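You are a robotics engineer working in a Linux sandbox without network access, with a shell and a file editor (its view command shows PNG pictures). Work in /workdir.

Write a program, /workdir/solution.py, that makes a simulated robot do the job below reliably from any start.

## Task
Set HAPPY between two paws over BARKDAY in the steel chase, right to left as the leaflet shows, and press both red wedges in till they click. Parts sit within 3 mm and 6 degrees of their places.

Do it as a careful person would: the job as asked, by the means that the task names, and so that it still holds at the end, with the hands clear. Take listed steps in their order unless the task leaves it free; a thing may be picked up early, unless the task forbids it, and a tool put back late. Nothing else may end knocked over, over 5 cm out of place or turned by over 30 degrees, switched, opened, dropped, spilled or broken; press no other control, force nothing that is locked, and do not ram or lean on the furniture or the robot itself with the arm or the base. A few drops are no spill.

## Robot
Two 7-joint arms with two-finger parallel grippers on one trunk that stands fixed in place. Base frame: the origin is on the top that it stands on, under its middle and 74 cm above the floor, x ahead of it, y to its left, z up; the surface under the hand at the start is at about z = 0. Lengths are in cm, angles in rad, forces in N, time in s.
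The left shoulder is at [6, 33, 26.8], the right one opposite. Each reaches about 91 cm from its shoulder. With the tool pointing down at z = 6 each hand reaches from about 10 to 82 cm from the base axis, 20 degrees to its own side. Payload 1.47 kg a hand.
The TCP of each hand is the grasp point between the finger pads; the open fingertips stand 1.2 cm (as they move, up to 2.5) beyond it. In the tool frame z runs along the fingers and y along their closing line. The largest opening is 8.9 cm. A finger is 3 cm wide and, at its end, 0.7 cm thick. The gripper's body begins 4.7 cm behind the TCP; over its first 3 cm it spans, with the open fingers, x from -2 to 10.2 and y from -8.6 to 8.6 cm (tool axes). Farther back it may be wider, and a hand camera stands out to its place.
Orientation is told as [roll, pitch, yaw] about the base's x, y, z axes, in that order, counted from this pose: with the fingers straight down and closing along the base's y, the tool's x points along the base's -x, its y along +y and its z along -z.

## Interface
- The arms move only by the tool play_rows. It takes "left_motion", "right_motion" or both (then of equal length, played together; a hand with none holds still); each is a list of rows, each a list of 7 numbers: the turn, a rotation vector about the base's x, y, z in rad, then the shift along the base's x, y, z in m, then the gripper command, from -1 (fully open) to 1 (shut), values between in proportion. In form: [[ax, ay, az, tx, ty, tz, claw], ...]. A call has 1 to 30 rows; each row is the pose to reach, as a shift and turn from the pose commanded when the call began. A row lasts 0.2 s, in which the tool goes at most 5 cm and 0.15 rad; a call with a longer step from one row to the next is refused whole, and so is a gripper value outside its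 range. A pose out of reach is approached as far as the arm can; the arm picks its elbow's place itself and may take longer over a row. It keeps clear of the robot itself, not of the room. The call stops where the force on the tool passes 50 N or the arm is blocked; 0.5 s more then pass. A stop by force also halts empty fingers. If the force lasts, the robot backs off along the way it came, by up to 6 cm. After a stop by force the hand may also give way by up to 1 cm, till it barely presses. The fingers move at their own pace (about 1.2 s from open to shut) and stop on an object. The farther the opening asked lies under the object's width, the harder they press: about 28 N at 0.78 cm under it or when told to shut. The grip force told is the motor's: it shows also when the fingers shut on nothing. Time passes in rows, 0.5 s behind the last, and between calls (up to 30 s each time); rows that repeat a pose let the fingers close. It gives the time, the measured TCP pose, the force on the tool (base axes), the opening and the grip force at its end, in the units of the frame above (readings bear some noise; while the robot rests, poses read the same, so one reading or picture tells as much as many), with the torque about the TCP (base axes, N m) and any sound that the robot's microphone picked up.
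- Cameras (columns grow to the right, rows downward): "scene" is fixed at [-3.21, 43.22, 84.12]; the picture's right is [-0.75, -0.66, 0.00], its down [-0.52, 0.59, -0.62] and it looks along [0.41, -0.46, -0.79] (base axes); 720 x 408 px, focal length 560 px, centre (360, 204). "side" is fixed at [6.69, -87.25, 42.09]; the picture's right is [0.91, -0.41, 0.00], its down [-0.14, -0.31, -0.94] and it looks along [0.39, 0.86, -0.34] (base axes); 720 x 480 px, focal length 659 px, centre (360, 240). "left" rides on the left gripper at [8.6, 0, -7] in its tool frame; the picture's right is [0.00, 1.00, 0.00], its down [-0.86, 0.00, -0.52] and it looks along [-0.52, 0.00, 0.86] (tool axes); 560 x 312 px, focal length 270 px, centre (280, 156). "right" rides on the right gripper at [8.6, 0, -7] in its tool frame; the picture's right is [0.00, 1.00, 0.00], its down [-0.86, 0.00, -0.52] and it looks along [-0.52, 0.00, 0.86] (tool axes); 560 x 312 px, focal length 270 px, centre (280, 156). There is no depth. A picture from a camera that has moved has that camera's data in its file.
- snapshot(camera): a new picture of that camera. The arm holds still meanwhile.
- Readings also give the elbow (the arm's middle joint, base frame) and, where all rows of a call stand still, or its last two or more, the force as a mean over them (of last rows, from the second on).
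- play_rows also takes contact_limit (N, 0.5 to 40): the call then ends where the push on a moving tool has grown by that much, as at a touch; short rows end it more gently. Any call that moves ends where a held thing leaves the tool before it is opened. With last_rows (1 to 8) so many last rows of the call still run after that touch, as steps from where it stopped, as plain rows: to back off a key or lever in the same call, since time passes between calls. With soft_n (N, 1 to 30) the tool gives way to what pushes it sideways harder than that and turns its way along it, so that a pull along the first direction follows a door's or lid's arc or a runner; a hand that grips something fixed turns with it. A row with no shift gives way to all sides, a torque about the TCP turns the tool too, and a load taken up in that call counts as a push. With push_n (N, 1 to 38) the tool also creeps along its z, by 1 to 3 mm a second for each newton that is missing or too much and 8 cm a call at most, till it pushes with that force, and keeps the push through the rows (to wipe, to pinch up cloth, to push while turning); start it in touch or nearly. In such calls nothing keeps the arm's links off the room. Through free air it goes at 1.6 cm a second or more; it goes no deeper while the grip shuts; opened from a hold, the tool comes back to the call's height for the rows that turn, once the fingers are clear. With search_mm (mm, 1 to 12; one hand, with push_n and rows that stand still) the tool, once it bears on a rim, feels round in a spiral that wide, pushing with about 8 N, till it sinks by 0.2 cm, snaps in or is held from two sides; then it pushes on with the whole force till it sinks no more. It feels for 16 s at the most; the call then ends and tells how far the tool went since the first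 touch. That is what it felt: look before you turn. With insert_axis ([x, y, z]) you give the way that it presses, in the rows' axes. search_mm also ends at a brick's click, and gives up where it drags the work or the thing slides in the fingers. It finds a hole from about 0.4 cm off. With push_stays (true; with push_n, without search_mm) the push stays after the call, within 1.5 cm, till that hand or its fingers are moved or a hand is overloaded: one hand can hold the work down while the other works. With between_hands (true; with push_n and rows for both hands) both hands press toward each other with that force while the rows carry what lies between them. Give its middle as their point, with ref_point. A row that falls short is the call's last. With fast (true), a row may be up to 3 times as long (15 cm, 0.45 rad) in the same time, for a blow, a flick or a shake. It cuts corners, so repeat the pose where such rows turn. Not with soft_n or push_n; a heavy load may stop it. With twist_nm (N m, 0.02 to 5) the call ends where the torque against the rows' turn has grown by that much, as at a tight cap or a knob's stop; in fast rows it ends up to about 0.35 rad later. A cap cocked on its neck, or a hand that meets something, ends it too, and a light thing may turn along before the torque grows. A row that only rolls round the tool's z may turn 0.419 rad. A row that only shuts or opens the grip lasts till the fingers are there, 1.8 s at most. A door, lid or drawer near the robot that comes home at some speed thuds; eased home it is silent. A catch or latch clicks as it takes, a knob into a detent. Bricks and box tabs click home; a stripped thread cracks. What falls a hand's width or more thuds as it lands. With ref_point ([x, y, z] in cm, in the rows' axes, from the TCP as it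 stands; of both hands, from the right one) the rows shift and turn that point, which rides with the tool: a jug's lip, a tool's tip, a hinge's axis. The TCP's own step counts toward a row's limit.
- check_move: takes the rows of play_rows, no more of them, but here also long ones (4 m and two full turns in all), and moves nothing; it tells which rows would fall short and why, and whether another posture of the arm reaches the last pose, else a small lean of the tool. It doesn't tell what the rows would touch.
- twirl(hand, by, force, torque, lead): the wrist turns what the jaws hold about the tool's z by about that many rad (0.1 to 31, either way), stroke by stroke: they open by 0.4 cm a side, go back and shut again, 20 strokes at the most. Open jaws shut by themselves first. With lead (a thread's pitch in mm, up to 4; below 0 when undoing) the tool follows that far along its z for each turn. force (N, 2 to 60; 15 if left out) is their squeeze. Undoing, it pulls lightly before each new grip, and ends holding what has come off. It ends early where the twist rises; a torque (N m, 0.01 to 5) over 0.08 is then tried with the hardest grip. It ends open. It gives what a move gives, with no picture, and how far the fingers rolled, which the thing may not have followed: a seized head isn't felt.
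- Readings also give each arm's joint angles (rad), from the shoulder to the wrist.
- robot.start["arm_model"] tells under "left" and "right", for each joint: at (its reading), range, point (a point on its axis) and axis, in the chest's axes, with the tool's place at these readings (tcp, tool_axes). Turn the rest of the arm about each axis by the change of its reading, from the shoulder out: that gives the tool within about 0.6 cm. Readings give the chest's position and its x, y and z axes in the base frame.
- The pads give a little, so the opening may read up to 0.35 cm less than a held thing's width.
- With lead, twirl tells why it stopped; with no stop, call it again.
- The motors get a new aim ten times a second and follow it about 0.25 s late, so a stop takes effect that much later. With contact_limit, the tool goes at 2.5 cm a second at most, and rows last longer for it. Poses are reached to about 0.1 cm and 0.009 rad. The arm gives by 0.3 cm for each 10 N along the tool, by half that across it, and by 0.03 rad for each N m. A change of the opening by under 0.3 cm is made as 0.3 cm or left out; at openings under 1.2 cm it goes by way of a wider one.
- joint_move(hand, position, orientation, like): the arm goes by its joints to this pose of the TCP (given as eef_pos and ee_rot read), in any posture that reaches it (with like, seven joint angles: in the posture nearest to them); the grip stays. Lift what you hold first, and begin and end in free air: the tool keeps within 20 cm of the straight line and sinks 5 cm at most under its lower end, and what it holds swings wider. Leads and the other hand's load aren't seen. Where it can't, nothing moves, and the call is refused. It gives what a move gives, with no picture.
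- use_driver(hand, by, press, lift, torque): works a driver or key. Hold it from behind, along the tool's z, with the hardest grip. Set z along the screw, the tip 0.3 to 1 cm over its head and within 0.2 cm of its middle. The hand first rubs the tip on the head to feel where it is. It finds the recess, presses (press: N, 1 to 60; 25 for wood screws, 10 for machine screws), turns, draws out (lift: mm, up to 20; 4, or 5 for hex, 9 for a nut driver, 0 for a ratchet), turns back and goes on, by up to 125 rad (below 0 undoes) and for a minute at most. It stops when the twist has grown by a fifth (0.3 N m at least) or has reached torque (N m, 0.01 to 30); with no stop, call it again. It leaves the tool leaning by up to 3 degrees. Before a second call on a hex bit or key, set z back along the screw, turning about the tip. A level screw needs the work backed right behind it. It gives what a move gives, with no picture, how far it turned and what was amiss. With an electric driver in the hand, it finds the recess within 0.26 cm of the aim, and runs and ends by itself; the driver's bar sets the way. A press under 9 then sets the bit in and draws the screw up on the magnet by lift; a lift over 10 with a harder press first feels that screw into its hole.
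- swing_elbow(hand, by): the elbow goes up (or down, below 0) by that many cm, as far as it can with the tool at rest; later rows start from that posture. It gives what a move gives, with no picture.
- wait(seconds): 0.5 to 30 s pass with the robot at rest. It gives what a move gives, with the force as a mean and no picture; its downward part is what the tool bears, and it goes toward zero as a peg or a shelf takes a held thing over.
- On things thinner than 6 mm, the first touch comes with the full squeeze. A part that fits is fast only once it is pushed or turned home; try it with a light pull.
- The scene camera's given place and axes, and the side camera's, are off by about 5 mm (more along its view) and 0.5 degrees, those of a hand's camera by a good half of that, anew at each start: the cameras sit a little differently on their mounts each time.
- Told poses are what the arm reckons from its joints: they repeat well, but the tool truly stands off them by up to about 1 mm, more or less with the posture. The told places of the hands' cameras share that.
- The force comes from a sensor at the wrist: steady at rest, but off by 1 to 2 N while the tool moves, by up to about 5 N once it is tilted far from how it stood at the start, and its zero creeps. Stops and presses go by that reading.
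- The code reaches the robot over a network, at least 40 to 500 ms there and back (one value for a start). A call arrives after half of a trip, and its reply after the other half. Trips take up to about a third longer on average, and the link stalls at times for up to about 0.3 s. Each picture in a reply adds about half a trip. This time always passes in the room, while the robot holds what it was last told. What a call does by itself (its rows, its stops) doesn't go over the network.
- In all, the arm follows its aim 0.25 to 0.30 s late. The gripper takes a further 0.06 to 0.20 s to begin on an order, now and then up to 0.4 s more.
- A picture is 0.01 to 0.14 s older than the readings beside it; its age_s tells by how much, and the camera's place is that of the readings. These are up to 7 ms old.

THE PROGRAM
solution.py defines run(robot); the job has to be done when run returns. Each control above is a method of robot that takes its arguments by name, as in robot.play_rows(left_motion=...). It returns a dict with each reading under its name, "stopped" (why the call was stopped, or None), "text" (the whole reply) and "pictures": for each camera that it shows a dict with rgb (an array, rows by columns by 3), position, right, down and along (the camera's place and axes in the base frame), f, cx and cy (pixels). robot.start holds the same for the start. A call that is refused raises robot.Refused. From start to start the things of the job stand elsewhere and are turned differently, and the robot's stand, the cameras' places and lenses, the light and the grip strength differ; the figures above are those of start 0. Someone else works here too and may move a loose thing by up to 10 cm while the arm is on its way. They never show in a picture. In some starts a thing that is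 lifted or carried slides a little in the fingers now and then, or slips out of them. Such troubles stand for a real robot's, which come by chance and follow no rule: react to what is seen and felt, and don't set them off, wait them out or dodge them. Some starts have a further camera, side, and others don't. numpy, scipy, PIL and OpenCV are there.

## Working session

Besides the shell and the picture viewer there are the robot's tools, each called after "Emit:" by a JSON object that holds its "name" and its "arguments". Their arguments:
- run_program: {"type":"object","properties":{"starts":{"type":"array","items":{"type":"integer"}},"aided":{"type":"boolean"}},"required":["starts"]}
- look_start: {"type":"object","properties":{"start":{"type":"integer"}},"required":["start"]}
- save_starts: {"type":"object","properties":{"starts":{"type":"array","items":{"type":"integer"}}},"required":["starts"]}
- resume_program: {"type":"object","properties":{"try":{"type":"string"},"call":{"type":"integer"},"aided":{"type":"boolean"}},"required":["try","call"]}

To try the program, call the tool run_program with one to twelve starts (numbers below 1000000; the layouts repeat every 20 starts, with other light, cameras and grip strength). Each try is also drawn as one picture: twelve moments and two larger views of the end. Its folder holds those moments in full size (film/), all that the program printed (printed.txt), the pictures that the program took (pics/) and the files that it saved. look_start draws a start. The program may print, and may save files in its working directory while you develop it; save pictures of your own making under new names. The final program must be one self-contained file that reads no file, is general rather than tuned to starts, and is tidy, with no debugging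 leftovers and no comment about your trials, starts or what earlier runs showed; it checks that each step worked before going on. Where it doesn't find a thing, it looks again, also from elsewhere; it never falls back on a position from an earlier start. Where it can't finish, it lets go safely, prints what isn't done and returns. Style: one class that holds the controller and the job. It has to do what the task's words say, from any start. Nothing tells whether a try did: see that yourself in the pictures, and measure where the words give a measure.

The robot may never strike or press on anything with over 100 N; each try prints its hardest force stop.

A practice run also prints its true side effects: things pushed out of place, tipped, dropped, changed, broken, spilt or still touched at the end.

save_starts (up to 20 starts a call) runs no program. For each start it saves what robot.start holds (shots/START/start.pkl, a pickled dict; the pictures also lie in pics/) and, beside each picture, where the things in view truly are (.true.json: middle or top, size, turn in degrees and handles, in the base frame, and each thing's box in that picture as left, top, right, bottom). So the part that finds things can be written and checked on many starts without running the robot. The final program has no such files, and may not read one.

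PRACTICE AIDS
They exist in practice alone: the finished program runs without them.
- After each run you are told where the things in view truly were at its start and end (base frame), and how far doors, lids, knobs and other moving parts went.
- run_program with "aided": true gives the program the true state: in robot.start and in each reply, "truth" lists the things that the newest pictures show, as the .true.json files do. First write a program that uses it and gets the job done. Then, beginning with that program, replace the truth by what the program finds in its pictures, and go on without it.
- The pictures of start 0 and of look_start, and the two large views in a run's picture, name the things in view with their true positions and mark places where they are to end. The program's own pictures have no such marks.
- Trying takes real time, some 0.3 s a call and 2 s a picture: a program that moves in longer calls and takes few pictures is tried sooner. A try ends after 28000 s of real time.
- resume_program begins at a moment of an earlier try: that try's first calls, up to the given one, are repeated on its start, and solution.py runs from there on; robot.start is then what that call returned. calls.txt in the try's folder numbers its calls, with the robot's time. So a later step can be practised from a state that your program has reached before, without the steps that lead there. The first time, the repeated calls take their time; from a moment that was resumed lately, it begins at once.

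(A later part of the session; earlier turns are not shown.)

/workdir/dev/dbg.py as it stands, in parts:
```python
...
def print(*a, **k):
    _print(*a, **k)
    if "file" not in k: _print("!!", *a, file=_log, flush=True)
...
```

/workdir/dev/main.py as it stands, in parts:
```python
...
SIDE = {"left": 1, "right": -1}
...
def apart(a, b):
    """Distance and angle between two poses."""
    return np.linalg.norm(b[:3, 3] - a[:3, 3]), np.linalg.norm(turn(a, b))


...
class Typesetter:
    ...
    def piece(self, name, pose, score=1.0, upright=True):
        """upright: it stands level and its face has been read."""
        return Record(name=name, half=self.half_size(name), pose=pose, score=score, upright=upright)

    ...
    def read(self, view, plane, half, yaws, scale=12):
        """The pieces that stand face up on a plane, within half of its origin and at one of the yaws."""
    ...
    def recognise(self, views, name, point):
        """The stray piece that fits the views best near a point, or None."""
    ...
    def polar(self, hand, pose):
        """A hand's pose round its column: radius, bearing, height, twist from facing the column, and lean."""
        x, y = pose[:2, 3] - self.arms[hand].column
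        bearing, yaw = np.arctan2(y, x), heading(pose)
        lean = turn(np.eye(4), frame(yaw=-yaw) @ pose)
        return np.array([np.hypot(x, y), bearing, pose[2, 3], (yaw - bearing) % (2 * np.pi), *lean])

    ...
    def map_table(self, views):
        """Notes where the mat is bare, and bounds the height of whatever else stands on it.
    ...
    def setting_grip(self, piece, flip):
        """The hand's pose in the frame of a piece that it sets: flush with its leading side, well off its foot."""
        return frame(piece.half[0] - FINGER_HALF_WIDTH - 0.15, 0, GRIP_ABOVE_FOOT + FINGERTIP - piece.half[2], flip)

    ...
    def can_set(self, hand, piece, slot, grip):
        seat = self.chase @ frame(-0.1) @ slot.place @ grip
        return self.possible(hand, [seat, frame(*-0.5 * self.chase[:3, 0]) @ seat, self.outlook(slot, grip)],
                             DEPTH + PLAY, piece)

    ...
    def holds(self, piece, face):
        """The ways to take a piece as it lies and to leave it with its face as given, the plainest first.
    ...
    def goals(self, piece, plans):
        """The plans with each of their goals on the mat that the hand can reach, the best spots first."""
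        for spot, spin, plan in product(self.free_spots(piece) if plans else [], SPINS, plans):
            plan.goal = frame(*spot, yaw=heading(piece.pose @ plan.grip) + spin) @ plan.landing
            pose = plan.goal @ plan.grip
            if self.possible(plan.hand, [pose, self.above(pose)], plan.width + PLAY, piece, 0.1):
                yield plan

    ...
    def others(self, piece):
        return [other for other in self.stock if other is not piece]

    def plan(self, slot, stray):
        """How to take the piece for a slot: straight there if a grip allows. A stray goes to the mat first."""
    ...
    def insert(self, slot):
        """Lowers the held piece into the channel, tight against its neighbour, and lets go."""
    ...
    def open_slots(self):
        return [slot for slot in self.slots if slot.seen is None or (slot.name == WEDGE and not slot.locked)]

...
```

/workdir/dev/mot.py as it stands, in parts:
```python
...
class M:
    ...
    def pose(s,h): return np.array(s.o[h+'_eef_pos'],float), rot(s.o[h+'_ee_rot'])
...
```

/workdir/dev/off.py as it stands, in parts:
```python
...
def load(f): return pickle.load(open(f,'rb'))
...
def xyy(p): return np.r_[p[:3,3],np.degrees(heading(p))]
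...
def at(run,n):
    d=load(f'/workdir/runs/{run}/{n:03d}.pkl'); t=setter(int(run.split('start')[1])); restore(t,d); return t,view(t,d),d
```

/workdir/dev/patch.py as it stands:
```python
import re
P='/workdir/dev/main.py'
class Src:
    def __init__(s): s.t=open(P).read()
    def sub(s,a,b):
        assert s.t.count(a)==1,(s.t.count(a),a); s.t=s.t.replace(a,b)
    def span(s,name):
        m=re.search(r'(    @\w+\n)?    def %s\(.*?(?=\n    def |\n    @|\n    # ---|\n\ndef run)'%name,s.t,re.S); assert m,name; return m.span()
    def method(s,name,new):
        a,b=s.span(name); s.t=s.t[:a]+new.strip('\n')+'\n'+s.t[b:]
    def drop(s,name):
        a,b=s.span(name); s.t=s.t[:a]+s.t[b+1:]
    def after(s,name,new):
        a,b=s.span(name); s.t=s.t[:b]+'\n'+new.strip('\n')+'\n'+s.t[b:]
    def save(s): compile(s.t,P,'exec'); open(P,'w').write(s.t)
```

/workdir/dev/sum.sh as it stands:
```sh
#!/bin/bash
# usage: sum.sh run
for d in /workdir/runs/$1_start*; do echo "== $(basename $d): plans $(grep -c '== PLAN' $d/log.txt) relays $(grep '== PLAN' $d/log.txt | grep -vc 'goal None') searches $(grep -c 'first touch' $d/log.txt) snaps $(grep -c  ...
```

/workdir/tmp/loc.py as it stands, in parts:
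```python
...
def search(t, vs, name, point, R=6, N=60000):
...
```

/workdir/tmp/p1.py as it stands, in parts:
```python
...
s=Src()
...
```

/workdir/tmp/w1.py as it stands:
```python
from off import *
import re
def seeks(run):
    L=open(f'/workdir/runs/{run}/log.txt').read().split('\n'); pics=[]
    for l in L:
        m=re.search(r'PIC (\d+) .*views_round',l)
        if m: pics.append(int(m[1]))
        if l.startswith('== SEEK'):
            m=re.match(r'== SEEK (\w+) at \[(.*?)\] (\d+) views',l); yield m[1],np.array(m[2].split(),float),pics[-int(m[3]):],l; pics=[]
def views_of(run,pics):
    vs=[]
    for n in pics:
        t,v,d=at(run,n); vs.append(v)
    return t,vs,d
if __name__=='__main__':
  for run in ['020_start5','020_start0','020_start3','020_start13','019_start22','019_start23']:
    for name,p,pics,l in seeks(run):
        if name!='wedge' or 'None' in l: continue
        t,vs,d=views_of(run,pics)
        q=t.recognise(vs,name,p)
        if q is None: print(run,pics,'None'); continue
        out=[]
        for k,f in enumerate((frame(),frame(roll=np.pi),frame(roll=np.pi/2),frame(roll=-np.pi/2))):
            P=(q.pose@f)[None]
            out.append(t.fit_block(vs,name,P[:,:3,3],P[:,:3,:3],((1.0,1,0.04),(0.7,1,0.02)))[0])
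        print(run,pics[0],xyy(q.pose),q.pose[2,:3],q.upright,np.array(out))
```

```bash
cd /workdir; export PYTHONPATH=dev:tmp:$PYTHONPATH; cat > tmp/g5.py <<'EOF'
from w1 import *
import re
for run in ['019_start22','019_start23','019_start24','019_start28','019_start32','019_start33','020_start0','020_start3','020_start5','020_start12','020_start13','020_start17']:
    n=int(re.search(r'PIC (\d+) .*pick',open(f'runs/{run}/log.txt').read())[1])
    t,v,d=at(run,n); t.map_table([]); out=[]
    for k,slot in enumerate(t.slots):
        opts=''.join(str(int(t.can_set(h,None,slot,t.setting_grip(slot,f)))) for h in SIDE for f in (0,np.pi))
        if k==0: slot.seen=slot.place; continue
        try:
            q=t.plan(slot,None); t.stock=t.others(q.piece); slot.seen=slot.place
            out.append(f"{slot.name}[{opts}]"+('' if q.goal is None else '*'))
        except RuntimeError as e:
            out.append(f'{slot.name}[{opts}]FAIL'); slot.seen=slot.place
    print(run,' '.join(out),flush=True)
cases=load('tmp/cases.pkl')
for k in (20,22,19,32,75,27,0):
    run,name,p,pics=cases[k]; t,vs,d=views_of(run,pics); t.map_table([]); q=t.recognise(vs,name,p); t.stock.insert(0,q)
    slot=next(s for s in t.open_slots() if s.name==name); t0=time.time()
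    try:
        pl=t.plan(slot,q); H=q.pose@pl.grip
        print(k,name,xyy(q.pose),q.pose[2,:3],'->',pl.approach,'w %.2f'%pl.width,t.polar(pl.hand,H),'goal',xyy(pl.goal),pl.goal[2,:3],'%.0fs'%(time.time()-t0))
    except RuntimeError as e: print(k,name,xyy(q.pose),q.pose[2,:3],e,'%.0fs'%(time.time()-t0))
EOF
python tmp/g5.py
```

```text
019_start22 H[1111] A[1111] P[1111] P[1111] Y[1111] paw[1111] B[1111] A[1111] R[1111] K[1111] D[1111] A[1111] Y[1111] wedge[1111] wedge[1111]
019_start23 H[1111]* A[1111] P[1111]* P[1111] Y[1111] paw[1111] B[1111] A[1111] R[1111]* K[1111] D[1111] A[1111]* Y[1111]* wedge[1111] wedge[1111]*
019_start24 H[1111] A[1111] P[1011] P[1000]* Y[1000]* paw[1000]* B[1111] A[1111] R[1111]* K[1111]* D[1111] A[1111] Y[1111]* wedge[1000]* wedge[1100]*
019_start28 H[1111] A[1111] P[1111]* P[1111] Y[1111] paw[1111]* B[0111] A[0111] R[0111]* K[0111] D[0111] A[0111] Y[0111]* wedge[1111] wedge[0111]
019_start32 H[0100]* A[0111] P[0111] P[1111]* Y[1111] paw[1111]* B[0100] A[0100] R[0100]* K[0100]* D[0100]* A[0110]* Y[0110]* wedge[1111] wedge[0110]*
019_start33 H[1111] A[1111] P[1111] P[1111] Y[1111] paw[1111]* B[0100] A[0100] R[0100]* K[0111] D[0111]* A[0111] Y[0111] wedge[1111] wedge[0111]
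020_start0 H[1111] A[1111] P[1111] P[1111] Y[1111] paw[1111] B[1111] A[1111] R[1111] K[1111] D[1111] A[1111] Y[1111] wedge[1111] wedge[1111]
020_start3 H[1111]* A[1111] P[1111]* P[1111] Y[1111] paw[1111] B[1111] A[1111] R[1111]* K[1111] D[1111] A[1111]* Y[1111]* wedge[1111] wedge[1111]*
020_start5 H[1101] A[1101] P[1101] P[1101] Y[1101] paw[1111] B[1111] A[1111] R[1111] K[1111] D[1111] A[1111] Y[1111] wedge[1111] wedge[1111]
020_start12 H[0100]* A[0111] P[1111] P[1111]* Y[1111] paw[1111]* B[0100] A[0100] R[0100]* K[0100]* D[0100]* A[0110]* Y[0110]* wedge[1111] wedge[0110]*
020_start13 H[1111] A[1111] P[1111] P[1111] Y[1111] paw[1111]* B[0100] A[0100] R[0100]* K[0111] D[0111]* A[0111] Y[0111] wedge[1111] wedge[0111]
020_start17 H[1111] A[1111] P[1111] P[1111] Y[1111] paw[1111] B[1111] A[1111] R[1111] K[1111] D[1111] A[1111] Y[1111] wedge[1111] wedge[1111]
20 R [ 30.99 -17.83   1.   176.96] [ 1. -0.  0.] -> ('right', 0) w 2.52 [29.24  0.55  3.15  5.68  0.    0.    0.  ] goal [ 31.   -18.     1.   176.96] [ 1.  0. -0.] 1s
22 K [ 17.58 -16.69   2.21  89.96] [ 0.04 -0.69 -0.72] -> ('left', 2) w 3.43 [50.71 -1.34  4.36  3.   -0.    0.   -0.  ] goal [ 32.   -20.     1.75  89.96] [ 0.04 -0.69 -0.72] 3s
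19 R [ 18.16 -17.4    1.98 -90.  ] [ 0.  0. -1.] -> ('right', 6) w 2.00 [20.41  0.93  4.64  3.71  0.   -0.38 -0.  ] goal [21.   -2.    1.57 30.14] [ 0.   -0.95 -0.32] 1s
32 P [  34.4   -12.65    2.17 -101.55] [ 0.   -0.28 -0.96] -> ('left', 4) w 1.90 [53.74 -1.01  4.32  3.99  0.    0.    0.  ] goal [ 19.   -14.     1.57 -99.61] [ 0.   -0.95 -0.32] 1s
75 wedge [ 26.8   -9.72   3.5  -46.01] [ 0.49  0.55 -0.67] -> ('right', 3) w 1.40 [32.48  0.87  6.02  1.82  0.52  0.18  0.  ] goal [  29.    -18.      1.38 -115.79] [ 0.    0.99 -0.12] 1s
27 D [ 28.86 -26.16   3.49 -80.53] [-0.01  0.77  0.64] -> ('right', 4) w 2.10 [23.89  0.29  5.64  3.02 -0.01  0.   -0.  ] goal [ 29.    -5.     1.51 -80.36] [0.   0.32 0.95] 0s
0 A [ 36.29 -12.04   2.53 -15.62] [-0.01  0.67  0.74] -> ('right', 6) w 2.20 [36.88  0.6   4.68  3.84 -0.01 -0.   -0.  ] goal [ 32.   -27.     1.4  -15.34] [0.   0.21 0.98] 0s
```

```bash
cd /workdir; export PYTHONPATH=dev:tmp:$PYTHONPATH; cat > tmp/p4.py <<'EOF'
from patch import Src
s=Src()
s.sub("2 * np.minimum(headroom, 18)","4 * np.minimum(headroom, 19)")
s.sub('''            for plan in self.goals(piece, list(islice(self.holds(piece, face), 8))):
                return plan
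''','''            for plan in self.goals(piece, list(islice(self.holds(piece, face), 8))):
                if apart(plan.goal, piece.pose)[0] > 4:
                    return plan
''')
s.sub("abs(self.opening - plan.width) > (0.35 if piece.upright else 1.2):","(piece.upright and abs(self.opening - plan.width) > 0.35):")
s.save()
EOF
python tmp/p4.py; sed -i 's/^for run in \[/for run in [][:0] and [/' tmp/g5.py; python tmp/g5.py; cat dev/main.py dev/dbg.py > solution.py
```

```text
20 R [ 30.99 -17.83   1.   176.96] [ 1. -0.  0.] -> ('right', 6) w 2.33 [29.24  0.55  3.15  4.11  0.   -0.   -0.  ] goal [ 20.    -2.     1.   176.96] [ 1.  0. -0.] 1s
22 K [ 17.58 -16.69   2.21  89.96] [ 0.04 -0.69 -0.72] -> ('left', 2) w 3.43 [50.71 -1.34  4.36  3.   -0.    0.   -0.  ] goal [21.   -2.    1.75 89.96] [ 0.04 -0.69 -0.72] 3s
19 R [ 18.16 -17.4    1.98 -90.  ] [ 0.  0. -1.] -> ('right', 6) w 2.00 [20.41  0.93  4.64  3.71  0.   -0.38 -0.  ] goal [20.   -2.    1.57 30.14] [ 0.   -0.95 -0.32] 1s
32 P [  34.4   -12.65    2.17 -101.55] [ 0.   -0.28 -0.96] -> ('left', 4) w 1.90 [53.74 -1.01  4.32  3.99  0.    0.    0.  ] goal [ 19.   -14.     1.57 -99.61] [ 0.   -0.95 -0.32] 1s
75 wedge [ 26.8   -9.72   3.5  -46.01] [ 0.49  0.55 -0.67] -> ('right', 3) w 1.40 [32.48  0.87  6.02  1.82  0.52  0.18  0.  ] goal [  29.    -18.      1.38 -115.79] [ 0.    0.99 -0.12] 1s
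27 D [ 28.86 -26.16   3.49 -80.53] [-0.01  0.77  0.64] -> ('right', 4) w 2.10 [23.89  0.29  5.64  3.02 -0.01  0.   -0.  ] goal [ 29.    -5.     1.51 -80.36] [0.   0.32 0.95] 0s
0 A [ 36.29 -12.04   2.53 -15.62] [-0.01  0.67  0.74] -> ('right', 6) w 2.20 [36.88  0.6   4.68  3.84 -0.01 -0.   -0.  ] goal [ 32.   -27.     1.4  -15.34] [0.   0.21 0.98] 0s
```

Emit:
{"name": "run_program", "arguments": {"starts": [43,44,46,47,52,53,59,41,48,50,55,58], "aided": false}}

```text
start 43: the program ran to its end; ended at 871 s after 505 calls; force stops 0; side effects: none; picture: runs/021_start43/film.png
truly, at the start (base frame, cm): steel type chase middle [26.9, -3.4, 0.9], turned -90.0 degrees; paw print type middle [26.2, 19.6, 3.6], turned -126.0 degrees; letter h type middle [25.3, -41.4, 3.6], turned -106.0 degrees; letter a type middle [23.7, 16.2, 3.6], turned -126.0 degrees; letter p type middle [23.9, 26.5, 3.6], turned -126.0 degrees; letter p type middle [28.6, -29.3, 3.6], turned -106.0 degrees; letter y type middle [33.7, 29.7, 3.6], turned -126.0 degrees; paw print type middle [24.0, -23.6, 3.6], turned -106.0 degrees; letter b type middle [28.7, 22.9, 3.6], turned -126.0 degrees; letter a type middle [18.9, 19.7, 3.6], turned -126.0 degrees; letter r type middle [21.7, -31.7, 3.6], turned -106.0 degrees; letter k type middle [28.9, 33.3, 3.6], turned -126.0 degrees; letter d type middle [29.8, -25.2, 3.6], turned -106.0 degrees; letter a type middle [26.4, -37.4, 3.6], turned -106.0 degrees; letter y type middle [20.6, -35.8, 3.6], turned -106.0 degrees; red locking wedge middle [21.4, 23.1, 3.5], turned -126.0 degrees
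truly, at the end (base frame, cm): steel type chase middle [27.0, -3.4, 0.9], turned -90.0 degrees; paw print type middle [29.4, -10.5, 1.9], turned -90.0 degrees; letter h type middle [29.4, -8.3, 1.9], turned -90.0 degrees; letter a type middle [29.3, -6.1, 1.9], turned -90.0 degrees; letter p type middle [29.3, -4.1, 1.9], turned -90.0 degrees; letter p type middle [29.4, -2.2, 1.9], turned -90.0 degrees; letter y type middle [29.4, -0.2, 1.9], turned -90.0 degrees; paw print type middle [29.4, 2.0, 1.9], turned -90.0 degrees; letter b type middle [24.6, -10.6, 1.9], turned -90.0 degrees; letter a type middle [24.6, -8.5, 1.9], turned -90.0 degrees; letter r type middle [24.6, -6.4, 1.9], turned -90.0 degrees; letter k type middle [24.5, -4.3, 1.9], turned -90.0 degrees; letter d type middle [24.6, -2.1, 1.9], turned -90.0 degrees; letter a type middle [24.6, 0.0, 1.9], turned -90.0 degrees; letter y type middle [24.6, 2.2, 1.9], turned -91.0 degrees; red locking wedge middle [29.4, 4.0, 1.8], turned -91.0 degrees

start 44: the program ran to its end; ended at 1944 s after 838 calls; force stops 0; side effects: none; picture: runs/021_start44/film.png
truly, at the start (base frame, cm): steel type chase middle [22.6, -14.7, 0.9], turned 93.0 degrees; paw print type middle [24.5, 10.2, 3.6], turned -72.0 degrees; letter h type middle [29.5, -50.6, 3.6], turned -94.0 degrees; letter a type middle [25.8, 6.2, 3.6], turned -72.0 degrees; letter p type middle [17.4, 12.3, 3.6], turned -72.0 degrees; letter p type middle [30.4, -38.1, 3.6], turned -94.0 degrees; letter y type middle [20.5, 22.1, 3.6], turned -72.0 degrees; paw print type middle [24.7, -33.5, 3.6], turned -94.0 degrees; letter b type middle [23.1, 14.2, 3.6], turned -72.0 degrees; letter a type middle [20.1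, 4.3, 3.6], turned -72.0 degrees; letter r type middle [24.1, -41.8, 3.6], turned -94.0 degrees; letter k type middle [14.8, 20.2, 3.6], turned -72.0 degrees; letter d type middle [30.7, -33.9, 3.6], turned -94.0 degrees; letter a type middle [29.8, -46.4, 3.6], turned -94.0 degrees; letter y type middle [23.8, -46.0, 3.6], turned -94.0 degrees; red locking wedge middle [18.8, 8.3, 3.5], turned -72.0 degrees
truly, at the end (base frame, cm): steel type chase middle [22.6, -14.7, 0.9], turned 93.0 degrees; paw print type middle [19.9, -7.8, 1.9], turned 93.0 degrees; letter h type middle [20.0, -10.0, 1.9], turned 93.0 degrees; letter a type middle [20.1, -12.2, 1.9], turned 93.0 degrees; letter p type middle [20.2, -14.2, 1.9], turned 93.0 degrees; letter p type middle [20.3, -16.1, 1.9], turned 93.0 degrees; letter y type middle [20.4, -18.1, 1.9], turned 93.0 degrees; paw print type middle [20.5, -20.4, 1.9], turned 93.0 degrees; letter b type middle [24.6, -7.5, 1.9], turned 93.0 degrees; letter a type middle [24.7, -9.6, 1.9], turned 93.0 degrees; letter r type middle [24.9, -11.7, 1.9], turned 93.0 degrees; letter k type middle [25.0, -13.8, 1.9], turned 93.0 degrees; letter d type middle [25.1, -15.9, 1.9], turned 93.0 degrees; letter a type middle [25.2, -18.0, 1.9], turned 93.0 degrees; letter y type middle [25.3, -20.2, 1.9], turned 93.0 degrees; red locking wedge middle [20.6, -22.3, 1.8], turned 92.0 degrees
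Setback: stopped in row 25 (left hand): the held thing left the tool; the commanded pose is now the measured one
Setback: stopped in row 5 (left hand): the held thing left the tool; the commanded pose is now the measured one

start 46: the program ran to its end; ended at 1051 s after 533 calls; force stops 0; side effects: none; picture: runs/021_start46/film.png
truly, at the start (base frame, cm): steel type chase middle [28.3, -9.4, 0.9], turned 158.0 degrees; paw print type middle [28.0, 12.6, 3.6], turned -98.0 degrees; letter h type middle [27.4, -42.8, 3.6], turned -115.0 degrees; letter a type middle [27.4, 8.4, 3.6], turned -98.0 degrees; letter p type middle [22.6, 17.5, 3.6], turned -98.0 degrees; letter p type middle [32.7, -31.4, 3.6], turned -115.0 degrees; letter y type middle [29.7, 25.1, 3.6], turned -98.0 degrees; paw print type middle [29.1, -25.1, 3.6], turned -115.0 degrees; letter b type middle [28.6, 16.7, 3.6], turned -98.0 degrees; letter a type middle [21.5, 9.2, 3.6], turned -98.0 degrees; letter r type middle [25.5, -32.7, 3.6], turned -115.0 degrees; letter k type middle [23.7, 25.9, 3.6], turned -98.0 degrees; letter d type middle [34.5, -27.6, 3.6], turned -115.0 degrees; letter a type middle [29.2, -39.0, 3.6], turned -115.0 degrees; letter y type middle [23.7, -36.5, 3.6], turned -115.0 degrees; red locking wedge middle [22.0, 13.4, 3.5], turned -98.0 degrees
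truly, at the end (base frame, cm): steel type chase middle [28.3, -9.4, 0.9], turned 158.0 degrees; paw print type middle [20.9, -9.0, 1.9], turned 158.0 degrees; letter h type middle [22.9, -9.9, 1.9], turned 158.0 degrees; letter a type middle [24.9, -10.7, 1.9], turned 158.0 degrees; letter p type middle [26.9, -11.4, 1.9], turned 158.0 degrees; letter p type middle [28.6, -12.1, 1.9], turned 158.0 degrees; letter y type middle [30.5, -12.9, 1.9], turned 158.0 degrees; paw print type middle [32.5, -13.7, 1.9], turned 158.0 degrees; letter b type middle [22.5, -4.5, 1.9], turned 158.0 degrees; letter a type middle [24.5, -5.3, 1.9], turned 158.0 degrees; letter r type middle [26.5, -6.1, 1.9], turned 158.0 degrees; letter k type middle [28.4, -6.9, 1.9], turned 158.0 degrees; letter d type middle [30.4, -7.7, 1.9], turned 158.0 degrees; letter a type middle [32.4, -8.5, 1.9], turned 158.0 degrees; letter y type middle [34.4, -9.3, 1.9], turned 158.0 degrees; red locking wedge middle [34.4, -14.4, 1.8], turned 158.0 degrees
Setback: the fingers did not shut on the wedge

start 47: the program ran to its end; ended at 2056 s after 998 calls; force stops 0; side effects: none; picture: runs/021_start47/film.png
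truly, at the start (base frame, cm): steel type chase middle [25.5, -0.6, 0.9], turned 149.0 degrees; paw print type middle [22.9, 19.4, 3.6], turned -104.0 degrees; letter h type middle [24.2, -36.0, 3.6], turned -104.0 degrees; letter a type middle [21.9, 15.4, 3.6], turned -104.0 degrees; letter p type middle [18.2, 25.0, 3.6], turned -104.0 degrees; letter p type middle [27.2, -23.7, 3.6], turned -104.0 degrees; letter y type middle [26.1, 31.6, 3.6], turned -104.0 degrees; paw print type middle [22.3, -18.2, 3.6], turned -104.0 degrees; letter b type middle [24.0, 23.5, 3.6], turned -104.0 degrees; letter a type middle [16.1, 16.9, 3.6], turned -104.0 degrees; letter r type middle [20.3, -26.4, 3.6], turned -104.0 degrees; letter k type middle [20.3, 33.1, 3.6], turned -104.0 degrees; letter d type middle [28.2, -19.7, 3.6], turned -104.0 degrees; letter a type middle [25.2, -31.9, 3.6], turned -104.0 degrees; letter y type middle [19.3, -30.5, 3.6], turned -104.0 degrees; red locking wedge middle [17.1, 20.9, 3.5], turned -104.0 degrees
truly, at the end (base frame, cm): steel type chase middle [25.5, -0.6, 0.9], turned 149.0 degrees; paw print type middle [18.2, 0.9, 1.9], turned 149.0 degrees; letter h type middle [20.1, -0.2, 1.9], turned 149.0 degrees; letter a type middle [22.0, -1.3, 1.9], turned 149.0 degrees; letter p type middle [23.8, -2.3, 1.9], turned 149.0 degrees; letter p type middle [25.4, -3.3, 1.9], turned 149.0 degrees; letter y type middle [27.1, -4.3, 1.9], turned 149.0 degrees; paw print type middle [29.0, -5.5, 1.9], turned 149.0 degrees; letter b type middle [20.6, 5.2, 1.9], turned 149.0 degrees; letter a type middle [22.4, 4.1, 1.9], turned 149.0 degrees; letter r type middle [24.2, 3.0, 1.9], turned 149.0 degrees; letter k type middle [26.0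, 1.9, 1.9], turned 149.0 degrees; letter d type middle [27.8, 0.8, 1.9], turned 149.0 degrees; letter a type middle [29.7, -0.3, 1.9], turned 149.0 degrees; letter y type middle [31.5, -1.4, 1.9], turned 149.0 degrees; red locking wedge middle [30.7, -6.5, 1.8], turned 148.0 degrees
Setback: stopped in row 18 (right hand): the held thing left the tool; the commanded pose is now the measured one
Setback: the B is not seen in its place
Setback: stopped in row 18 (right hand): the held thing left the tool; the commanded pose is now the measured one
Setback: the fingers did not shut on the Y

start 52: the program ran to its end; ended at 703 s after 341 calls; force stops 0; side effects: none; picture: runs/021_start52/film.png
truly, at the start (base frame, cm): steel type chase middle [20.4, -15.9, 0.9], turned -85.0 degrees; paw print type middle [20.1, 9.5, 3.6], turned -94.0 degrees; letter h type middle [24.2, -47.7, 3.6], turned -90.0 degrees; letter a type middle [19.8, 5.3, 3.6], turned -94.0 degrees; letter p type middle [14.4, 14.1, 3.6], turned -94.0 degrees; letter p type middle [24.3, -35.1, 3.6], turned -90.0 degrees; letter y type middle [21.0, 22.0, 3.6], turned -94.0 degrees; paw print type middle [18.4, -30.9, 3.6], turned -90.0 degrees; letter b type middle [20.4, 13.7, 3.6], turned -94.0 degrees; letter a type middle [13.8, 5.7, 3.6], turned -94.0 degrees; letter r type middle [18.3, -39.3, 3.6], turned -90.0 degrees; letter k type middle [15.0, 22.5, 3.6], turned -94.0 degrees; letter d type middle [24.4, -30.9, 3.6], turned -90.0 degrees; letter a type middle [24.3, -43.5, 3.6], turned -90.0 degrees; letter y type middle [18.3, -43.5, 3.6], turned -90.0 degrees; red locking wedge middle [14.1, 9.9, 3.5], turned -94.0 degrees
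truly, at the end (base frame, cm): steel type chase middle [20.4, -15.9, 0.9], turned -85.0 degrees; paw print type middle [23.4, -22.7, 1.9], turned -85.0 degrees; letter h type middle [23.2, -20.5, 1.9], turned -85.0 degrees; letter a type middle [23.0, -18.4, 1.9], turned -85.0 degrees; letter p type middle [22.8, -16.3, 1.9], turned -85.0 degrees; letter p type middle [22.7, -14.5, 1.9], turned -85.0 degrees; letter y type middle [22.5, -12.5, 1.9], turned -85.0 degrees; paw print type middle [22.3, -10.3, 1.9], turned -85.0 degrees; letter b type middle [18.7, -23.3, 1.9], turned -85.0 degrees; letter a type middle [13.9, 5.7, 3.6], turned -94.0 degrees; letter r type middle [18.3, -39.3, 3.6], turned -90.0 degrees; letter k type middle [15.0, 22.4, 3.6], turned -94.0 degrees; letter d type middle [24.3, -30.9, 3.6], turned -90.0 degrees; letter a type middle [24.3, -43.5, 3.6], turned -90.0 degrees; letter y type middle [18.3, -43.5, 3.6], turned -90.0 degrees; red locking wedge middle [14.1, 9.9, 3.5], turned -94.0 degrees
Setback: the fingers met something over the P
Setback: the arm fell short
Setback: the arm fell short
Setback: the arm fell short
Setback: the arm fell short
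Setback: the arm fell short
Setback: the arm fell short
Setback: the arm fell short
Setback: the arm fell short
Setback: the arm fell short
Setback: the arm fell short
Setback: the arm fell short
Not done: the B in line 2
Not done: the A in line 2
Not done: the R in line 2
Not done: the K in line 2
Not done: the D in line 2
Not done: the A in line 2
Not done: the Y in line 2
Not done: the wedge in line 1
Not done: the wedge in line 2

start 53: the program ran to its end; ended at 815 s after 428 calls; force stops 0; side effects: none; picture: runs/021_start53/film.png
truly, at the start (base frame, cm): steel type chase middle [27.8, -20.3, 0.9], turned -81.0 degrees; paw print type middle [25.0, 6.4, 3.6], turned -56.0 degrees; letter h type middle [31.4, -55.3, 3.6], turned -72.0 degrees; letter a type middle [27.4, 3.0, 3.6], turned -56.0 degrees; letter p type middle [17.7, 6.5, 3.6], turned -56.0 degrees; letter p type middle [27.6, -43.4, 3.6], turned -72.0 degrees; letter y type middle [17.9, 16.8, 3.6], turned -56.0 degrees; paw print type middle [20.5, -41.2, 3.6], turned -72.0 degrees; letter b type middle [22.6, 9.9, 3.6], turned -56.0 degrees; letter a type middle [22.5, -0.4, 3.6], turned -56.0 degrees; letter r type middle [23.1, -49.2, 3.6], turned -72.0 degrees; letter k type middle [12.9, 13.4, 3.6], turned -56.0 degrees; letter d type middle [26.3, -39.4, 3.6], turned -72.0 degrees; letter a type middle [30.1, -51.3, 3.6], turned -72.0 degrees; letter y type middle [24.4, -53.2, 3.6], turned -72.0 degrees; red locking wedge middle [20.1, 3.0, 3.5], turned -56.0 degrees
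truly, at the end (base frame, cm): steel type chase middle [27.8, -20.3, 0.9], turned -81.0 degrees; paw print type middle [31.3, -26.8, 1.9], turned -81.0 degrees; letter h type middle [31.0, -24.6, 1.9], turned -81.0 degrees; letter a type middle [30.6, -22.5, 1.9], turned -81.0 degrees; letter p type middle [30.3, -20.5, 1.9], turned -81.0 degrees; letter p type middle [30.0, -18.6, 1.9], turned -81.0 degrees; letter y type middle [29.7, -16.6, 1.9], turned -81.0 degrees; paw print type middle [29.3, -14.5, 1.9], turned -81.0 degrees; letter b type middle [26.6, -27.7, 1.9], turned -81.0 degrees; letter a type middle [26.3, -25.6, 1.9], turned -81.0 degrees; letter r type middle [26.0, -23.5, 1.9], turned -81.0 degrees; letter k type middle [25.6, -21.5, 1.9], turned -81.0 degrees; letter d type middle [25.3, -19.4, 1.9], turned -81.0 degrees; letter a type middle [24.9, -17.3, 1.9], turned -81.0 degrees; letter y type middle [24.6, -15.1, 1.9], turned -82.0 degrees; red locking wedge middle [29.0, -12.5, 1.8], turned -80.0 degrees

start 59: the program ran to its end; ended at 885 s after 443 calls; force stops 0; side effects: none; picture: runs/021_start59/film.png
truly, at the start (base frame, cm): steel type chase middle [35.7, -5.5, 0.9], turned 174.0 degrees; paw print type middle [35.6, 21.5, 3.6], turned -64.0 degrees; letter h type middle [36.1, -37.6, 3.6], turned -103.0 degrees; letter a type middle [37.4, 17.7, 3.6], turned -64.0 degrees; letter p type middle [28.3, 22.7, 3.6], turned -64.0 degrees; letter p type middle [39.0, -25.3, 3.6], turned -103.0 degrees; letter y type middle [30.1, 32.9, 3.6], turned -64.0 degrees; paw print type middle [34.1, -19.9, 3.6], turned -103.0 degrees; letter b type middle [33.7, 25.3, 3.6], turned -64.0 degrees; letter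 a type middle [32.0, 15.1, 3.6], turned -64.0 degrees; letter r type middle [32.2, -28.1, 3.6], turned -103.0 degrees; letter k type middle [24.7, 30.3, 3.6], turned -64.0 degrees; letter d type middle [39.9, -21.2, 3.6], turned -103.0 degrees; letter a type middle [37.1, -33.5, 3.6], turned -103.0 degrees; letter y type middle [31.2, -32.1, 3.6], turned -103.0 degrees; red locking wedge middle [30.2, 18.9, 3.5], turned -64.0 degrees
truly, at the end (base frame, cm): steel type chase middle [35.6, -5.5, 0.9], turned 174.0 degrees; paw print type middle [28.4, -7.1, 1.9], turned 174.0 degrees; letter h type middle [30.6, -7.4, 1.9], turned 174.0 degrees; letter a type middle [32.7, -7.6, 1.9], turned 174.0 degrees; letter p type middle [34.8, -7.8, 1.9], turned 174.0 degrees; letter p type middle [36.7, -8.0, 1.9], turned 174.0 degrees; letter y type middle [38.7, -8.2, 1.9], turned 174.0 degrees; paw print type middle [40.8, -8.5, 1.9], turned 174.0 degrees; letter b type middle [28.7, -2.3, 1.9], turned 174.0 degrees; letter a type middle [30.8, -2.5, 1.9], turned 174.0 degrees; letter r type middle [32.9, -2.8, 1.9], turned 174.0 degrees; letter k type middle [35.0, -3.0, 1.9], turned 174.0 degrees; letter d type middle [37.2, -3.2, 1.9], turned 174.0 degrees; letter a type middle [39.3, -3.4, 1.9], turned 174.0 degrees; letter y type middle [41.4, -3.7, 1.9], turned 174.0 degrees; red locking wedge middle [42.8, -8.6, 1.8], turned 174.0 degrees

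start 41: the program ran to its end; ended at 716 s after 421 calls; force stops 0; side effects: none; picture: runs/021_start41/film.png
truly, at the start (base frame, cm): steel type chase middle [34.9, 2.2, 0.9], turned -18.0 degrees; paw print type middle [38.4, 26.0, 3.6], turned -74.0 degrees; letter h type middle [41.7, -31.0, 3.6], turned -68.0 degrees; letter a type middle [39.5, 22.0, 3.6], turned -74.0 degrees; letter p type middle [31.4, 28.4, 3.6], turned -74.0 degrees; letter p type middle [37.0, -19.3, 3.6], turned -68.0 degrees; letter y type middle [34.9, 38.2, 3.6], turned -74.0 degrees; paw print type middle [29.8, -17.7, 3.6], turned -68.0 degrees; letter b type middle [37.2, 30.1, 3.6], turned -74.0 degrees; letter a type middle [33.7, 20.4, 3.6], turned -74.0 degrees; letter r type middle [33.0, -25.5, 3.6], turned -68.0 degrees; letter k type middle [29.1, 36.5, 3.6], turned -74.0 degrees; letter d type middle [35.4, -15.4, 3.6], turned -68.0 degrees; letter a type middle [40.1, -27.1, 3.6], turned -68.0 degrees; letter y type middle [34.6, -29.4, 3.6], turned -68.0 degrees; red locking wedge middle [32.6, 24.4, 3.5], turned -74.0 degrees
truly, at the end (base frame, cm): steel type chase middle [34.9, 2.1, 0.9], turned -18.0 degrees; paw print type middle [42.3, 2.3, 1.9], turned -18.0 degrees; letter h type middle [40.3, 3.0, 1.9], turned -18.0 degrees; letter a type middle [38.2, 3.6, 1.9], turned -18.0 degrees; letter p type middle [36.2, 4.2, 1.9], turned -18.0 degrees; letter p type middle [34.4, 4.8, 1.9], turned -18.0 degrees; letter y type middle [32.5, 5.4, 1.9], turned -18.0 degrees; paw print type middle [30.4, 6.1, 1.9], turned -18.0 degrees; letter b type middle [41.0, -2.3, 1.9], turned -18.0 degrees; letter a type middle [39.0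, -1.7, 1.9], turned -18.0 degrees; letter r type middle [37.0, -1.0, 1.9], turned -18.0 degrees; letter k type middle [35.0, -0.4, 1.9], turned -18.0 degrees; letter d type middle [33.0, 0.3, 1.9], turned -18.0 degrees; letter a type middle [30.9, 0.9, 1.9], turned -18.0 degrees; letter y type middle [28.9, 1.6, 1.9], turned -18.0 degrees; red locking wedge middle [28.5, 6.7, 1.8], turned -18.0 degrees

start 48: the program ran to its end; ended at 810 s after 475 calls; force stops 0; side effects: none; picture: runs/021_start48/film.png
truly, at the start (base frame, cm): steel type chase middle [31.2, -3.7, 0.9], turned -68.0 degrees; paw print type middle [29.3, 17.7, 3.6], turned -116.0 degrees; letter h type middle [34.4, -39.4, 3.6], turned -79.0 degrees; letter a type middle [27.5, 14.0, 3.6], turned -116.0 degrees; letter p type middle [25.8, 24.1, 3.6], turned -116.0 degrees; letter p type middle [32.1, -27.1, 3.6], turned -79.0 degrees; letter y type middle [34.9, 29.1, 3.6], turned -116.0 degrees; paw print type middle [25.4, -24.0, 3.6], turned -79.0 degrees; letter b type middle [31.2, 21.5, 3.6], turned -116.0 degrees; letter a type middle [22.1, 16.6, 3.6], turned -116.0 degrees; letter r type middle [26.9, -32.3, 3.6], turned -79.0 degrees; letter k type middle [29.5, 31.7, 3.6], turned -116.0 degrees; letter d type middle [31.3, -22.9, 3.6], turned -79.0 degrees; letter a type middle [33.6, -35.3, 3.6], turned -79.0 degrees; letter y type middle [27.7, -36.4, 3.6], turned -79.0 degrees; red locking wedge middle [24.0, 20.4, 3.5], turned -116.0 degrees
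truly, at the end (base frame, cm): steel type chase middle [31.2, -3.7, 0.9], turned -68.0 degrees; paw print type middle [36.1, -9.3, 1.9], turned -68.0 degrees; letter h type middle [35.2, -7.3, 1.9], turned -68.0 degrees; letter a type middle [34.5, -5.3, 1.9], turned -68.0 degrees; letter p type middle [33.7, -3.4, 1.9], turned -68.0 degrees; letter p type middle [32.9, -1.6, 1.9], turned -68.0 degrees; letter y type middle [32.2, 0.2, 1.9], turned -68.0 degrees; paw print type middle [31.4, 2.3, 1.9], turned -68.0 degrees; letter b type middle [31.7, -11.3, 1.9], turned -68.0 degrees; letter a type middle [30.9, -9.3, 1.9], turned -68.0 degrees; letter r type middle [30.1, -7.4, 1.9], turned -68.0 degrees; letter k type middle [29.3, -5.4, 1.9], turned -68.0 degrees; letter d type middle [28.5, -3.4, 1.9], turned -68.0 degrees; letter a type middle [27.7, -1.5, 1.9], turned -68.0 degrees; letter y type middle [26.9, 0.5, 1.9], turned -68.0 degrees; red locking wedge middle [30.6, 4.1, 1.8], turned -69.0 degrees

start 50: the program ran to its end; ended at 1561 s after 853 calls; force stops 0; side effects: none; picture: runs/021_start50/film.png
truly, at the start (base frame, cm): steel type chase middle [32.3, -4.6, 0.9], turned 144.0 degrees; paw print type middle [37.1, 17.2, 3.6], turned -79.0 degrees; letter h type middle [41.0, -36.2, 3.6], turned -80.0 degrees; letter a type middle [37.9, 13.1, 3.6], turned -79.0 degrees; letter p type middle [30.5, 20.2, 3.6], turned -79.0 degrees; letter p type middle [38.8, -23.8, 3.6], turned -80.0 degrees; letter y type middle [34.8, 29.6, 3.6], turned -79.0 degrees; paw print type middle [32.1, -20.7, 3.6], turned -80.0 degrees; letter b type middle [36.4, 21.3, 3.6], turned -79.0 degrees; letter a type middle [32.0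, 11.9, 3.6], turned -79.0 degrees; letter r type middle [33.6, -29.0, 3.6], turned -80.0 degrees; letter k type middle [28.9, 28.4, 3.6], turned -79.0 degrees; letter d type middle [38.0, -19.6, 3.6], turned -80.0 degrees; letter a type middle [40.3, -32.0, 3.6], turned -80.0 degrees; letter y type middle [34.4, -33.1, 3.6], turned -80.0 degrees; red locking wedge middle [31.3, 16.1, 3.5], turned -79.0 degrees
truly, at the end (base frame, cm): steel type chase middle [32.2, -4.7, 0.9], turned 144.0 degrees; paw print type middle [25.1, -2.5, 1.9], turned 144.0 degrees; letter h type middle [26.9, -3.8, 1.9], turned 144.0 degrees; letter a type middle [28.6, -5.1, 1.9], turned 144.0 degrees; letter p type middle [30.3, -6.3, 1.9], turned 144.0 degrees; letter p type middle [31.8, -7.4, 1.9], turned 144.0 degrees; letter y type middle [33.5, -8.6, 1.9], turned 144.0 degrees; paw print type middle [35.2, -9.9, 1.9], turned 144.0 degrees; letter b type middle [27.8, 1.4, 1.9], turned 144.0 degrees; letter a type middle [29.5, 0.2, 1.9], turned 144.0 degrees; letter r type middle [31.3, -1.0, 1.9], turned 144.0 degrees; letter k type middle [33.0, -2.3, 1.9], turned 143.0 degrees; letter d type middle [34.7, -3.5, 1.9], turned 143.0 degrees; letter a type middle [36.4, -4.8, 1.9], turned 143.0 degrees; letter y type middle [38.1, -6.1, 1.9], turned 143.0 degrees; red locking wedge middle [36.8, -11.1, 1.8], turned 143.0 degrees
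Setback: the lines are not as they were set
Setback: the lines are not as they were set

start 55: the program ran to its end; ended at 883 s after 513 calls; force stops 0; side effects: none; picture: runs/021_start55/film.png
truly, at the start (base frame, cm): steel type chase middle [34.9, -9.7, 0.9], turned -155.0 degrees; paw print type middle [35.2, 9.2, 3.6], turned -117.0 degrees; letter h type middle [35.8, -43.9, 3.6], turned -93.0 degrees; letter a type middle [33.3, 5.5, 3.6], turned -117.0 degrees; letter p type middle [31.8, 15.7, 3.6], turned -117.0 degrees; letter p type middle [36.4, -31.3, 3.6], turned -93.0 degrees; letter y type middle [40.9, 20.4, 3.6], turned -117.0 degrees; paw print type middle [30.6, -26.8, 3.6], turned -93.0 degrees; letter b type middle [37.1, 12.9, 3.6], turned -117.0 degrees; letter a type middle [28.0, 8.2, 3.6], turned -117.0 degrees; letter r type middle [30.2, -35.2, 3.6], turned -93.0 degrees; letter k type middle [35.6, 23.1, 3.6], turned -117.0 degrees; letter d type middle [36.6, -27.2, 3.6], turned -93.0 degrees; letter a type middle [36.0, -39.7, 3.6], turned -93.0 degrees; letter y type middle [30.0, -39.4, 3.6], turned -93.0 degrees; red locking wedge middle [29.9, 11.9, 3.5], turned -117.0 degrees
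truly, at the end (base frame, cm): steel type chase middle [34.8, -9.6, 0.9], turned -155.0 degrees; paw print type middle [29.5, -14.8, 1.9], turned -155.0 degrees; letter h type middle [31.4, -13.8, 1.9], turned -155.0 degrees; letter a type middle [33.4, -12.9, 1.9], turned -155.0 degrees; letter p type middle [35.3, -12.1, 1.9], turned -155.0 degrees; letter p type middle [37.0, -11.3, 1.9], turned -155.0 degrees; letter y type middle [38.8, -10.5, 1.9], turned -155.0 degrees; paw print type middle [40.8, -9.6, 1.9], turned -155.0 degrees; letter b type middle [27.3, -10.5, 1.9], turned -155.0 degrees; letter a type middle [29.2, -9.6, 1.9], turned -155.0 degrees; letter r type middle [31.1, -8.7, 1.9], turned -155.0 degrees; letter k type middle [33.1, -7.8, 1.9], turned -155.0 degrees; letter d type middle [35.0, -6.9, 1.9], turned -155.0 degrees; letter a type middle [37.0, -6.1, 1.9], turned -155.0 degrees; letter y type middle [38.9, -5.1, 1.9], turned -155.0 degrees; red locking wedge middle [42.6, -8.7, 1.8], turned -156.0 degrees
Setback: the K is not seen in its place

start 58: the program ran to its end; ended at 768 s after 449 calls; force stops 0; side effects: none; picture: runs/021_start58/film.png
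truly, at the start (base frame, cm): steel type chase middle [30.6, -7.7, 0.9], turned 138.0 degrees; paw print type middle [33.9, 11.9, 3.6], turned -89.0 degrees; letter h type middle [30.3, -45.9, 3.6], turned -109.0 degrees; letter a type middle [34.0, 7.7, 3.6], turned -89.0 degrees; letter p type middle [27.8, 16.1, 3.6], turned -89.0 degrees; letter p type middle [34.4, -33.9, 3.6], turned -109.0 degrees; letter y type middle [33.7, 24.5, 3.6], turned -89.0 degrees; paw print type middle [30.1, -28.0, 3.6], turned -109.0 degrees; letter b type middle [33.8, 16.1, 3.6], turned -89.0 degrees; letter a type middle [28.0, 7.7, 3.6], turned -89.0 degrees; letter r type middle [27.4, -36.0, 3.6], turned -109.0 degrees; letter k type middle [27.7, 24.5, 3.6], turned -89.0 degrees; letter d type middle [35.8, -30.0, 3.6], turned -109.0 degrees; letter a type middle [31.7, -41.9, 3.6], turned -109.0 degrees; letter y type middle [26.0, -39.9, 3.6], turned -109.0 degrees; red locking wedge middle [27.9, 11.9, 3.5], turned -89.0 degrees
truly, at the end (base frame, cm): steel type chase middle [30.6, -7.7, 0.9], turned 138.0 degrees; paw print type middle [23.8, -4.7, 1.9], turned 138.0 degrees; letter h type middle [25.5, -6.2, 1.9], turned 138.0 degrees; letter a type middle [27.1, -7.6, 1.9], turned 138.0 degrees; letter p type middle [28.6, -9.0, 1.9], turned 138.0 degrees; letter p type middle [30.0, -10.3, 1.9], turned 138.0 degrees; letter y type middle [31.4, -11.7, 1.9], turned 138.0 degrees; paw print type middle [33.1, -13.2, 1.9], turned 138.0 degrees; letter b type middle [26.9, -1.1, 1.9], turned 138.0 degrees; letter a type middle [28.5, -2.5, 1.9], turned 138.0 degrees; letter r type middle [30.1, -3.9, 1.9], turned 138.0 degrees; letter k type middle [31.6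, -5.3, 1.9], turned 138.0 degrees; letter d type middle [33.2, -6.8, 1.9], turned 138.0 degrees; letter a type middle [34.8, -8.2, 1.9], turned 138.0 degrees; letter y type middle [36.4, -9.7, 1.9], turned 138.0 degrees; red locking wedge middle [34.5, -14.5, 1.8], turned 138.0 degrees
```

```bash
cd /workdir; dev/sum.sh 021 4; L=runs/021_start52/log.txt; n=$(grep -n '^!!' $L | sed -n 1p | cut -d: -f1); sed -n "$((n-9)),$((n+1))p" $L | cut -c1-230; n=$(grep -n '^!!' $L | sed -n 2p | cut -d: -f1); sed -n "$((n-16)),$((n+12))p" $L | cut -c1-330
```

```text
== 021_start41: plans 16 relays 0 searches 1 snaps 3
527:#414 705.4 r compose>lock>press [26.81  2.2   5.34] [ 0.    0.   -1.88] F [-0.2, 0.4, 0.0] op 0.0 j3 0.2  heard: pop
== 021_start43: plans 22 relays 6 searches 0 snaps 2
== 021_start44: plans 30 relays 12 searches 0 snaps 2
334:!! Setback: stopped in row 25 (left hand): the held thing left the tool; the commanded pose is now the measured one
771:!! Setback: stopped in row 5 (left hand): the held thing left the tool; the commanded pose is now the measured one
== 021_start46: plans 21 relays 4 searches 0 snaps 2
552:!! Setback: the fingers did not shut on the wedge
== 021_start47: plans 32 relays 12 searches 0 snaps 2
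94:!! Setback: stopped in row 18 (right hand): the held thing left the tool; the commanded pose is now the measured one
433:!! Setback: the B is not seen in its place
560:!! Setback: stopped in row 18 (right hand): the held thing left the tool; the commanded pose is now the measured one
845:!! Setback: the fingers did not shut on the Y
== 021_start48: plans 20 relays 4 searches 0 snaps 3
541:#424 722.4 l compose>lock>press [30.68  4.23  5.31] [ 0.   -0.    0.39] F [-0.6, -0.6, -0.1] op 0.0 j3 0.1  heard: pop
== 021_start50: plans 25 relays 6 searches 2 snaps 3
489:#384 687.8 r compose>lock>press [ 37.14 -10.89   5.34] [ 0.    0.   -2.19] F [0.1, 0.0, 0.0] op 0.0 j3 -0.0  heard: pop
527:!! Setback: the lines are not as they were set
681:!! Setback: the lines are not as they were set
== 021_start52: plans 12 relays 4 searches 0 snaps 0
209:!! Setback: the fingers met something over the P
395:!! Setback: the arm fell short
397:!! Setback: the arm fell short
399:!! Setback: the arm fell short
== 021_start53: plans 18 relays 2 searches 0 snaps 2
== 021_start55: plans 18 relays 1 searches 2 snaps 2
367:!! Setback: the K is not seen in its place
== 021_start58: plans 19 relays 3 searches 0 snaps 3
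508:#395 682.1 r compose>lock>press [ 34.6  -14.54   5.31] [ 0.01 -0.   -2.31] F [0.5, 0.5, 0.2] op 0.0 j3 -0.1  heard: pop
== 021_start59: plans 17 relays 1 searches 0 snaps 2
== PLAN P ('right', 4) from [ 24.37 -35.12   3.56 -90.1 ] up [0. 0. 1.] [18.25  3.26  0.   -0.2 ] goal [ 20.    -2.     1.17 -90.1 ] up [0. 0. 1.] [33.9   1.99  0.   -0.2 ]
#163 PIC 030 right fill>fetch>pick
   read P:0.83/0.94
   spot [0.03 0.02 0.   0.36]
#164 331.9 r fill>fetch>pick [ 24.11 -35.14   7.98] [ 0.   -0.2  -3.14] F [-0.1, 0.3, -0.4] op 2.93 j3 0.3 
#165 335.0 r fetch>pick>feed [ 24.21 -35.18   6.31] [ 0.   -0.2  -3.14] F [0.3, -0.1, -0.3] op 2.93 j3 0.3 TOUCH
#166 336.3 r fetch>pick>feed [ 24.19 -35.18   6.31] [ 0.   -0.2  -3.14] F [0.2, 0.0, -0.3] op 2.93 j3 0.3 
#167 337.8 r fetch>pick>feed [ 24.2  -35.19   6.31] [ 0.   -0.2  -3.14] F [0.1, 0.0, 0.0] op 2.93 j3 0.3 TOUCH
   feed left 0.5
!! Setback: the fingers met something over the P
#168 339.4 r compose>free_hand>rise [ 24.18 -35.15  10.49] [ 0.   -0.2  -3.14] F [-0.1, 0.2, -0.8] op 2.93 j3 0.3 
#319 665.7 l fill>fetch>pick [20.49 14.41  8.29] [0.  0.  1.5] F [-0.2, -0.3, 0.3] op 3.52 j3 0.5 
#320 669.1 l fetch>pick>feed [20.51 14.42  6.17] [0.  0.  1.5] F [-0.1, -0.4, 0.2] op 3.52 j3 0.5 
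   feed left 0.0
#321 670.7 l fetch>pick>set_opening [20.52 14.43  6.06] [0.  0.  1.5] F [0.1, -0.4, 0.2] op 2.53 j3 0.5 
#322 672.6 l fill>fetch>pick [20.46 14.39 10.58] [0.  0.  1.5] F [0.1, -0.3, 0.0] op 2.53 j3 0.4 
#324 678.0 l fill>insert>travel [ 18.75 -22.7   10.53] [-0.    0.    1.67] F [0.0, -0.3, -0.1] op 2.53 j3 -0.6 
#325 PIC 054 left compose>fill>insert
   chase [-0.07 -0.1   0.    0.16]
#326 680.5 l compose>fill>insert [ 18.57 -22.08   7.59] [-0.    0.    1.67] F [0.1, -0.3, 0.0] op 2.53 j3 -0.8 
#327 685.3 l insert>sink>feed [ 18.6  -22.13   4.37] [-0.    0.    1.67] F [-0.1, 0.0, 0.8] op 2.53 j3 -0.6 TOUCH
   feed left 0.4
#328 686.5 l compose>fill>insert [ 18.6  -22.13   4.47] [-0.    0.    1.67] F [0.1, -0.3, 0.2] op 2.53 j3 -0.6 
#329 689.0 l fill>insert>feed [ 18.65 -22.56   4.39] [0.   0.   1.67] F [-0.1, 0.5, 0.5] op 2.53 j3 -0.5 TOUCH
   feed left 0.83
#330 690.6 l insert>release>set_opening [ 18.65 -22.56   4.39] [-0.    0.    1.67] F [0.2, -0.1, 0.4] op 3.52 j3 -0.5 
#331 692.3 l fill>insert>release [ 18.68 -22.58   8.37] [-0.    0.    1.67] F [0.2, -0.2, -0.1] op 3.52 j3 -0.5  left hand out of reach, approached as far as the arm can: row 4 (row 4: the arm would meet the other arm; short by 0.9 cm and 0.0 rad)
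!! Setback: the arm fell short
#332 693.4 l compose>free_hand>rise [ 18.65 -22.59   8.48] [-0.    0.    1.67] F [0.0, -0.2, 0.0] op 3.52 j3 -0.5  left hand out of reach, approached as far as the arm can: row 1 (row 1: the arm would meet the other arm; short by 0.9 cm and 0.0 rad)
!! Setback: the arm fell short
#333 694.4 l compose>free_hand>rise [ 18.65 -22.59   8.47] [-0.    0.    1.67] F [0.1, -0.1, -0.1] op 3.52 j3 -0.5  left hand out of reach, approached as far as the arm can: row 1 (row 1: the arm would meet the other arm; short by 1.0 cm and 0.0 rad)
!! Setback: the arm fell short
#334 695.6 l compose>free_hand>rise [ 18.65 -22.6    8.47] [-0.    0.    1.67] F [0.1, -0.2, 0.0] op 3.52 j3 -0.5  left hand out of reach, approached as far as the arm can: row 1 (row 1: the arm would meet the other arm; short by 1.0 cm and 0.0 rad)
!! Setback: the arm fell short
#335 696.7 l compose>free_hand>rise [ 18.65 -22.59   8.47] [-0.    0.    1.67] F [0.0, -0.2, 0.0] op 3.52 j3 -0.5  left hand out of reach, approached as far as the arm can: row 1 (row 1: the arm would meet the other arm; short by 1.0 cm and 0.0 rad)
!! Setback: the arm fell short
#336 697.8 l compose>free_hand>rise [ 18.65 -22.6    8.47] [-0.    0.    1.67] F [0.1, -0.1, 0.0] op 3.52 j3 -0.5  left hand out of reach, approached as far as the arm can: row 1 (row 1: the arm would meet the other arm; short by 1.0 cm and 0.0 rad)
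!! Setback: the arm fell short
#337 698.9 l compose>free_hand>rise [ 18.65 -22.6    8.47] [-0.    0.    1.67] F [0.0, -0.1, 0.0] op 3.52 j3 -0.5  left hand out of reach, approached as far as the arm can: row 1 (row 1: the arm would meet the other arm; short by 1.0 cm and 0.0 rad)
!! Setback: the arm fell short
```

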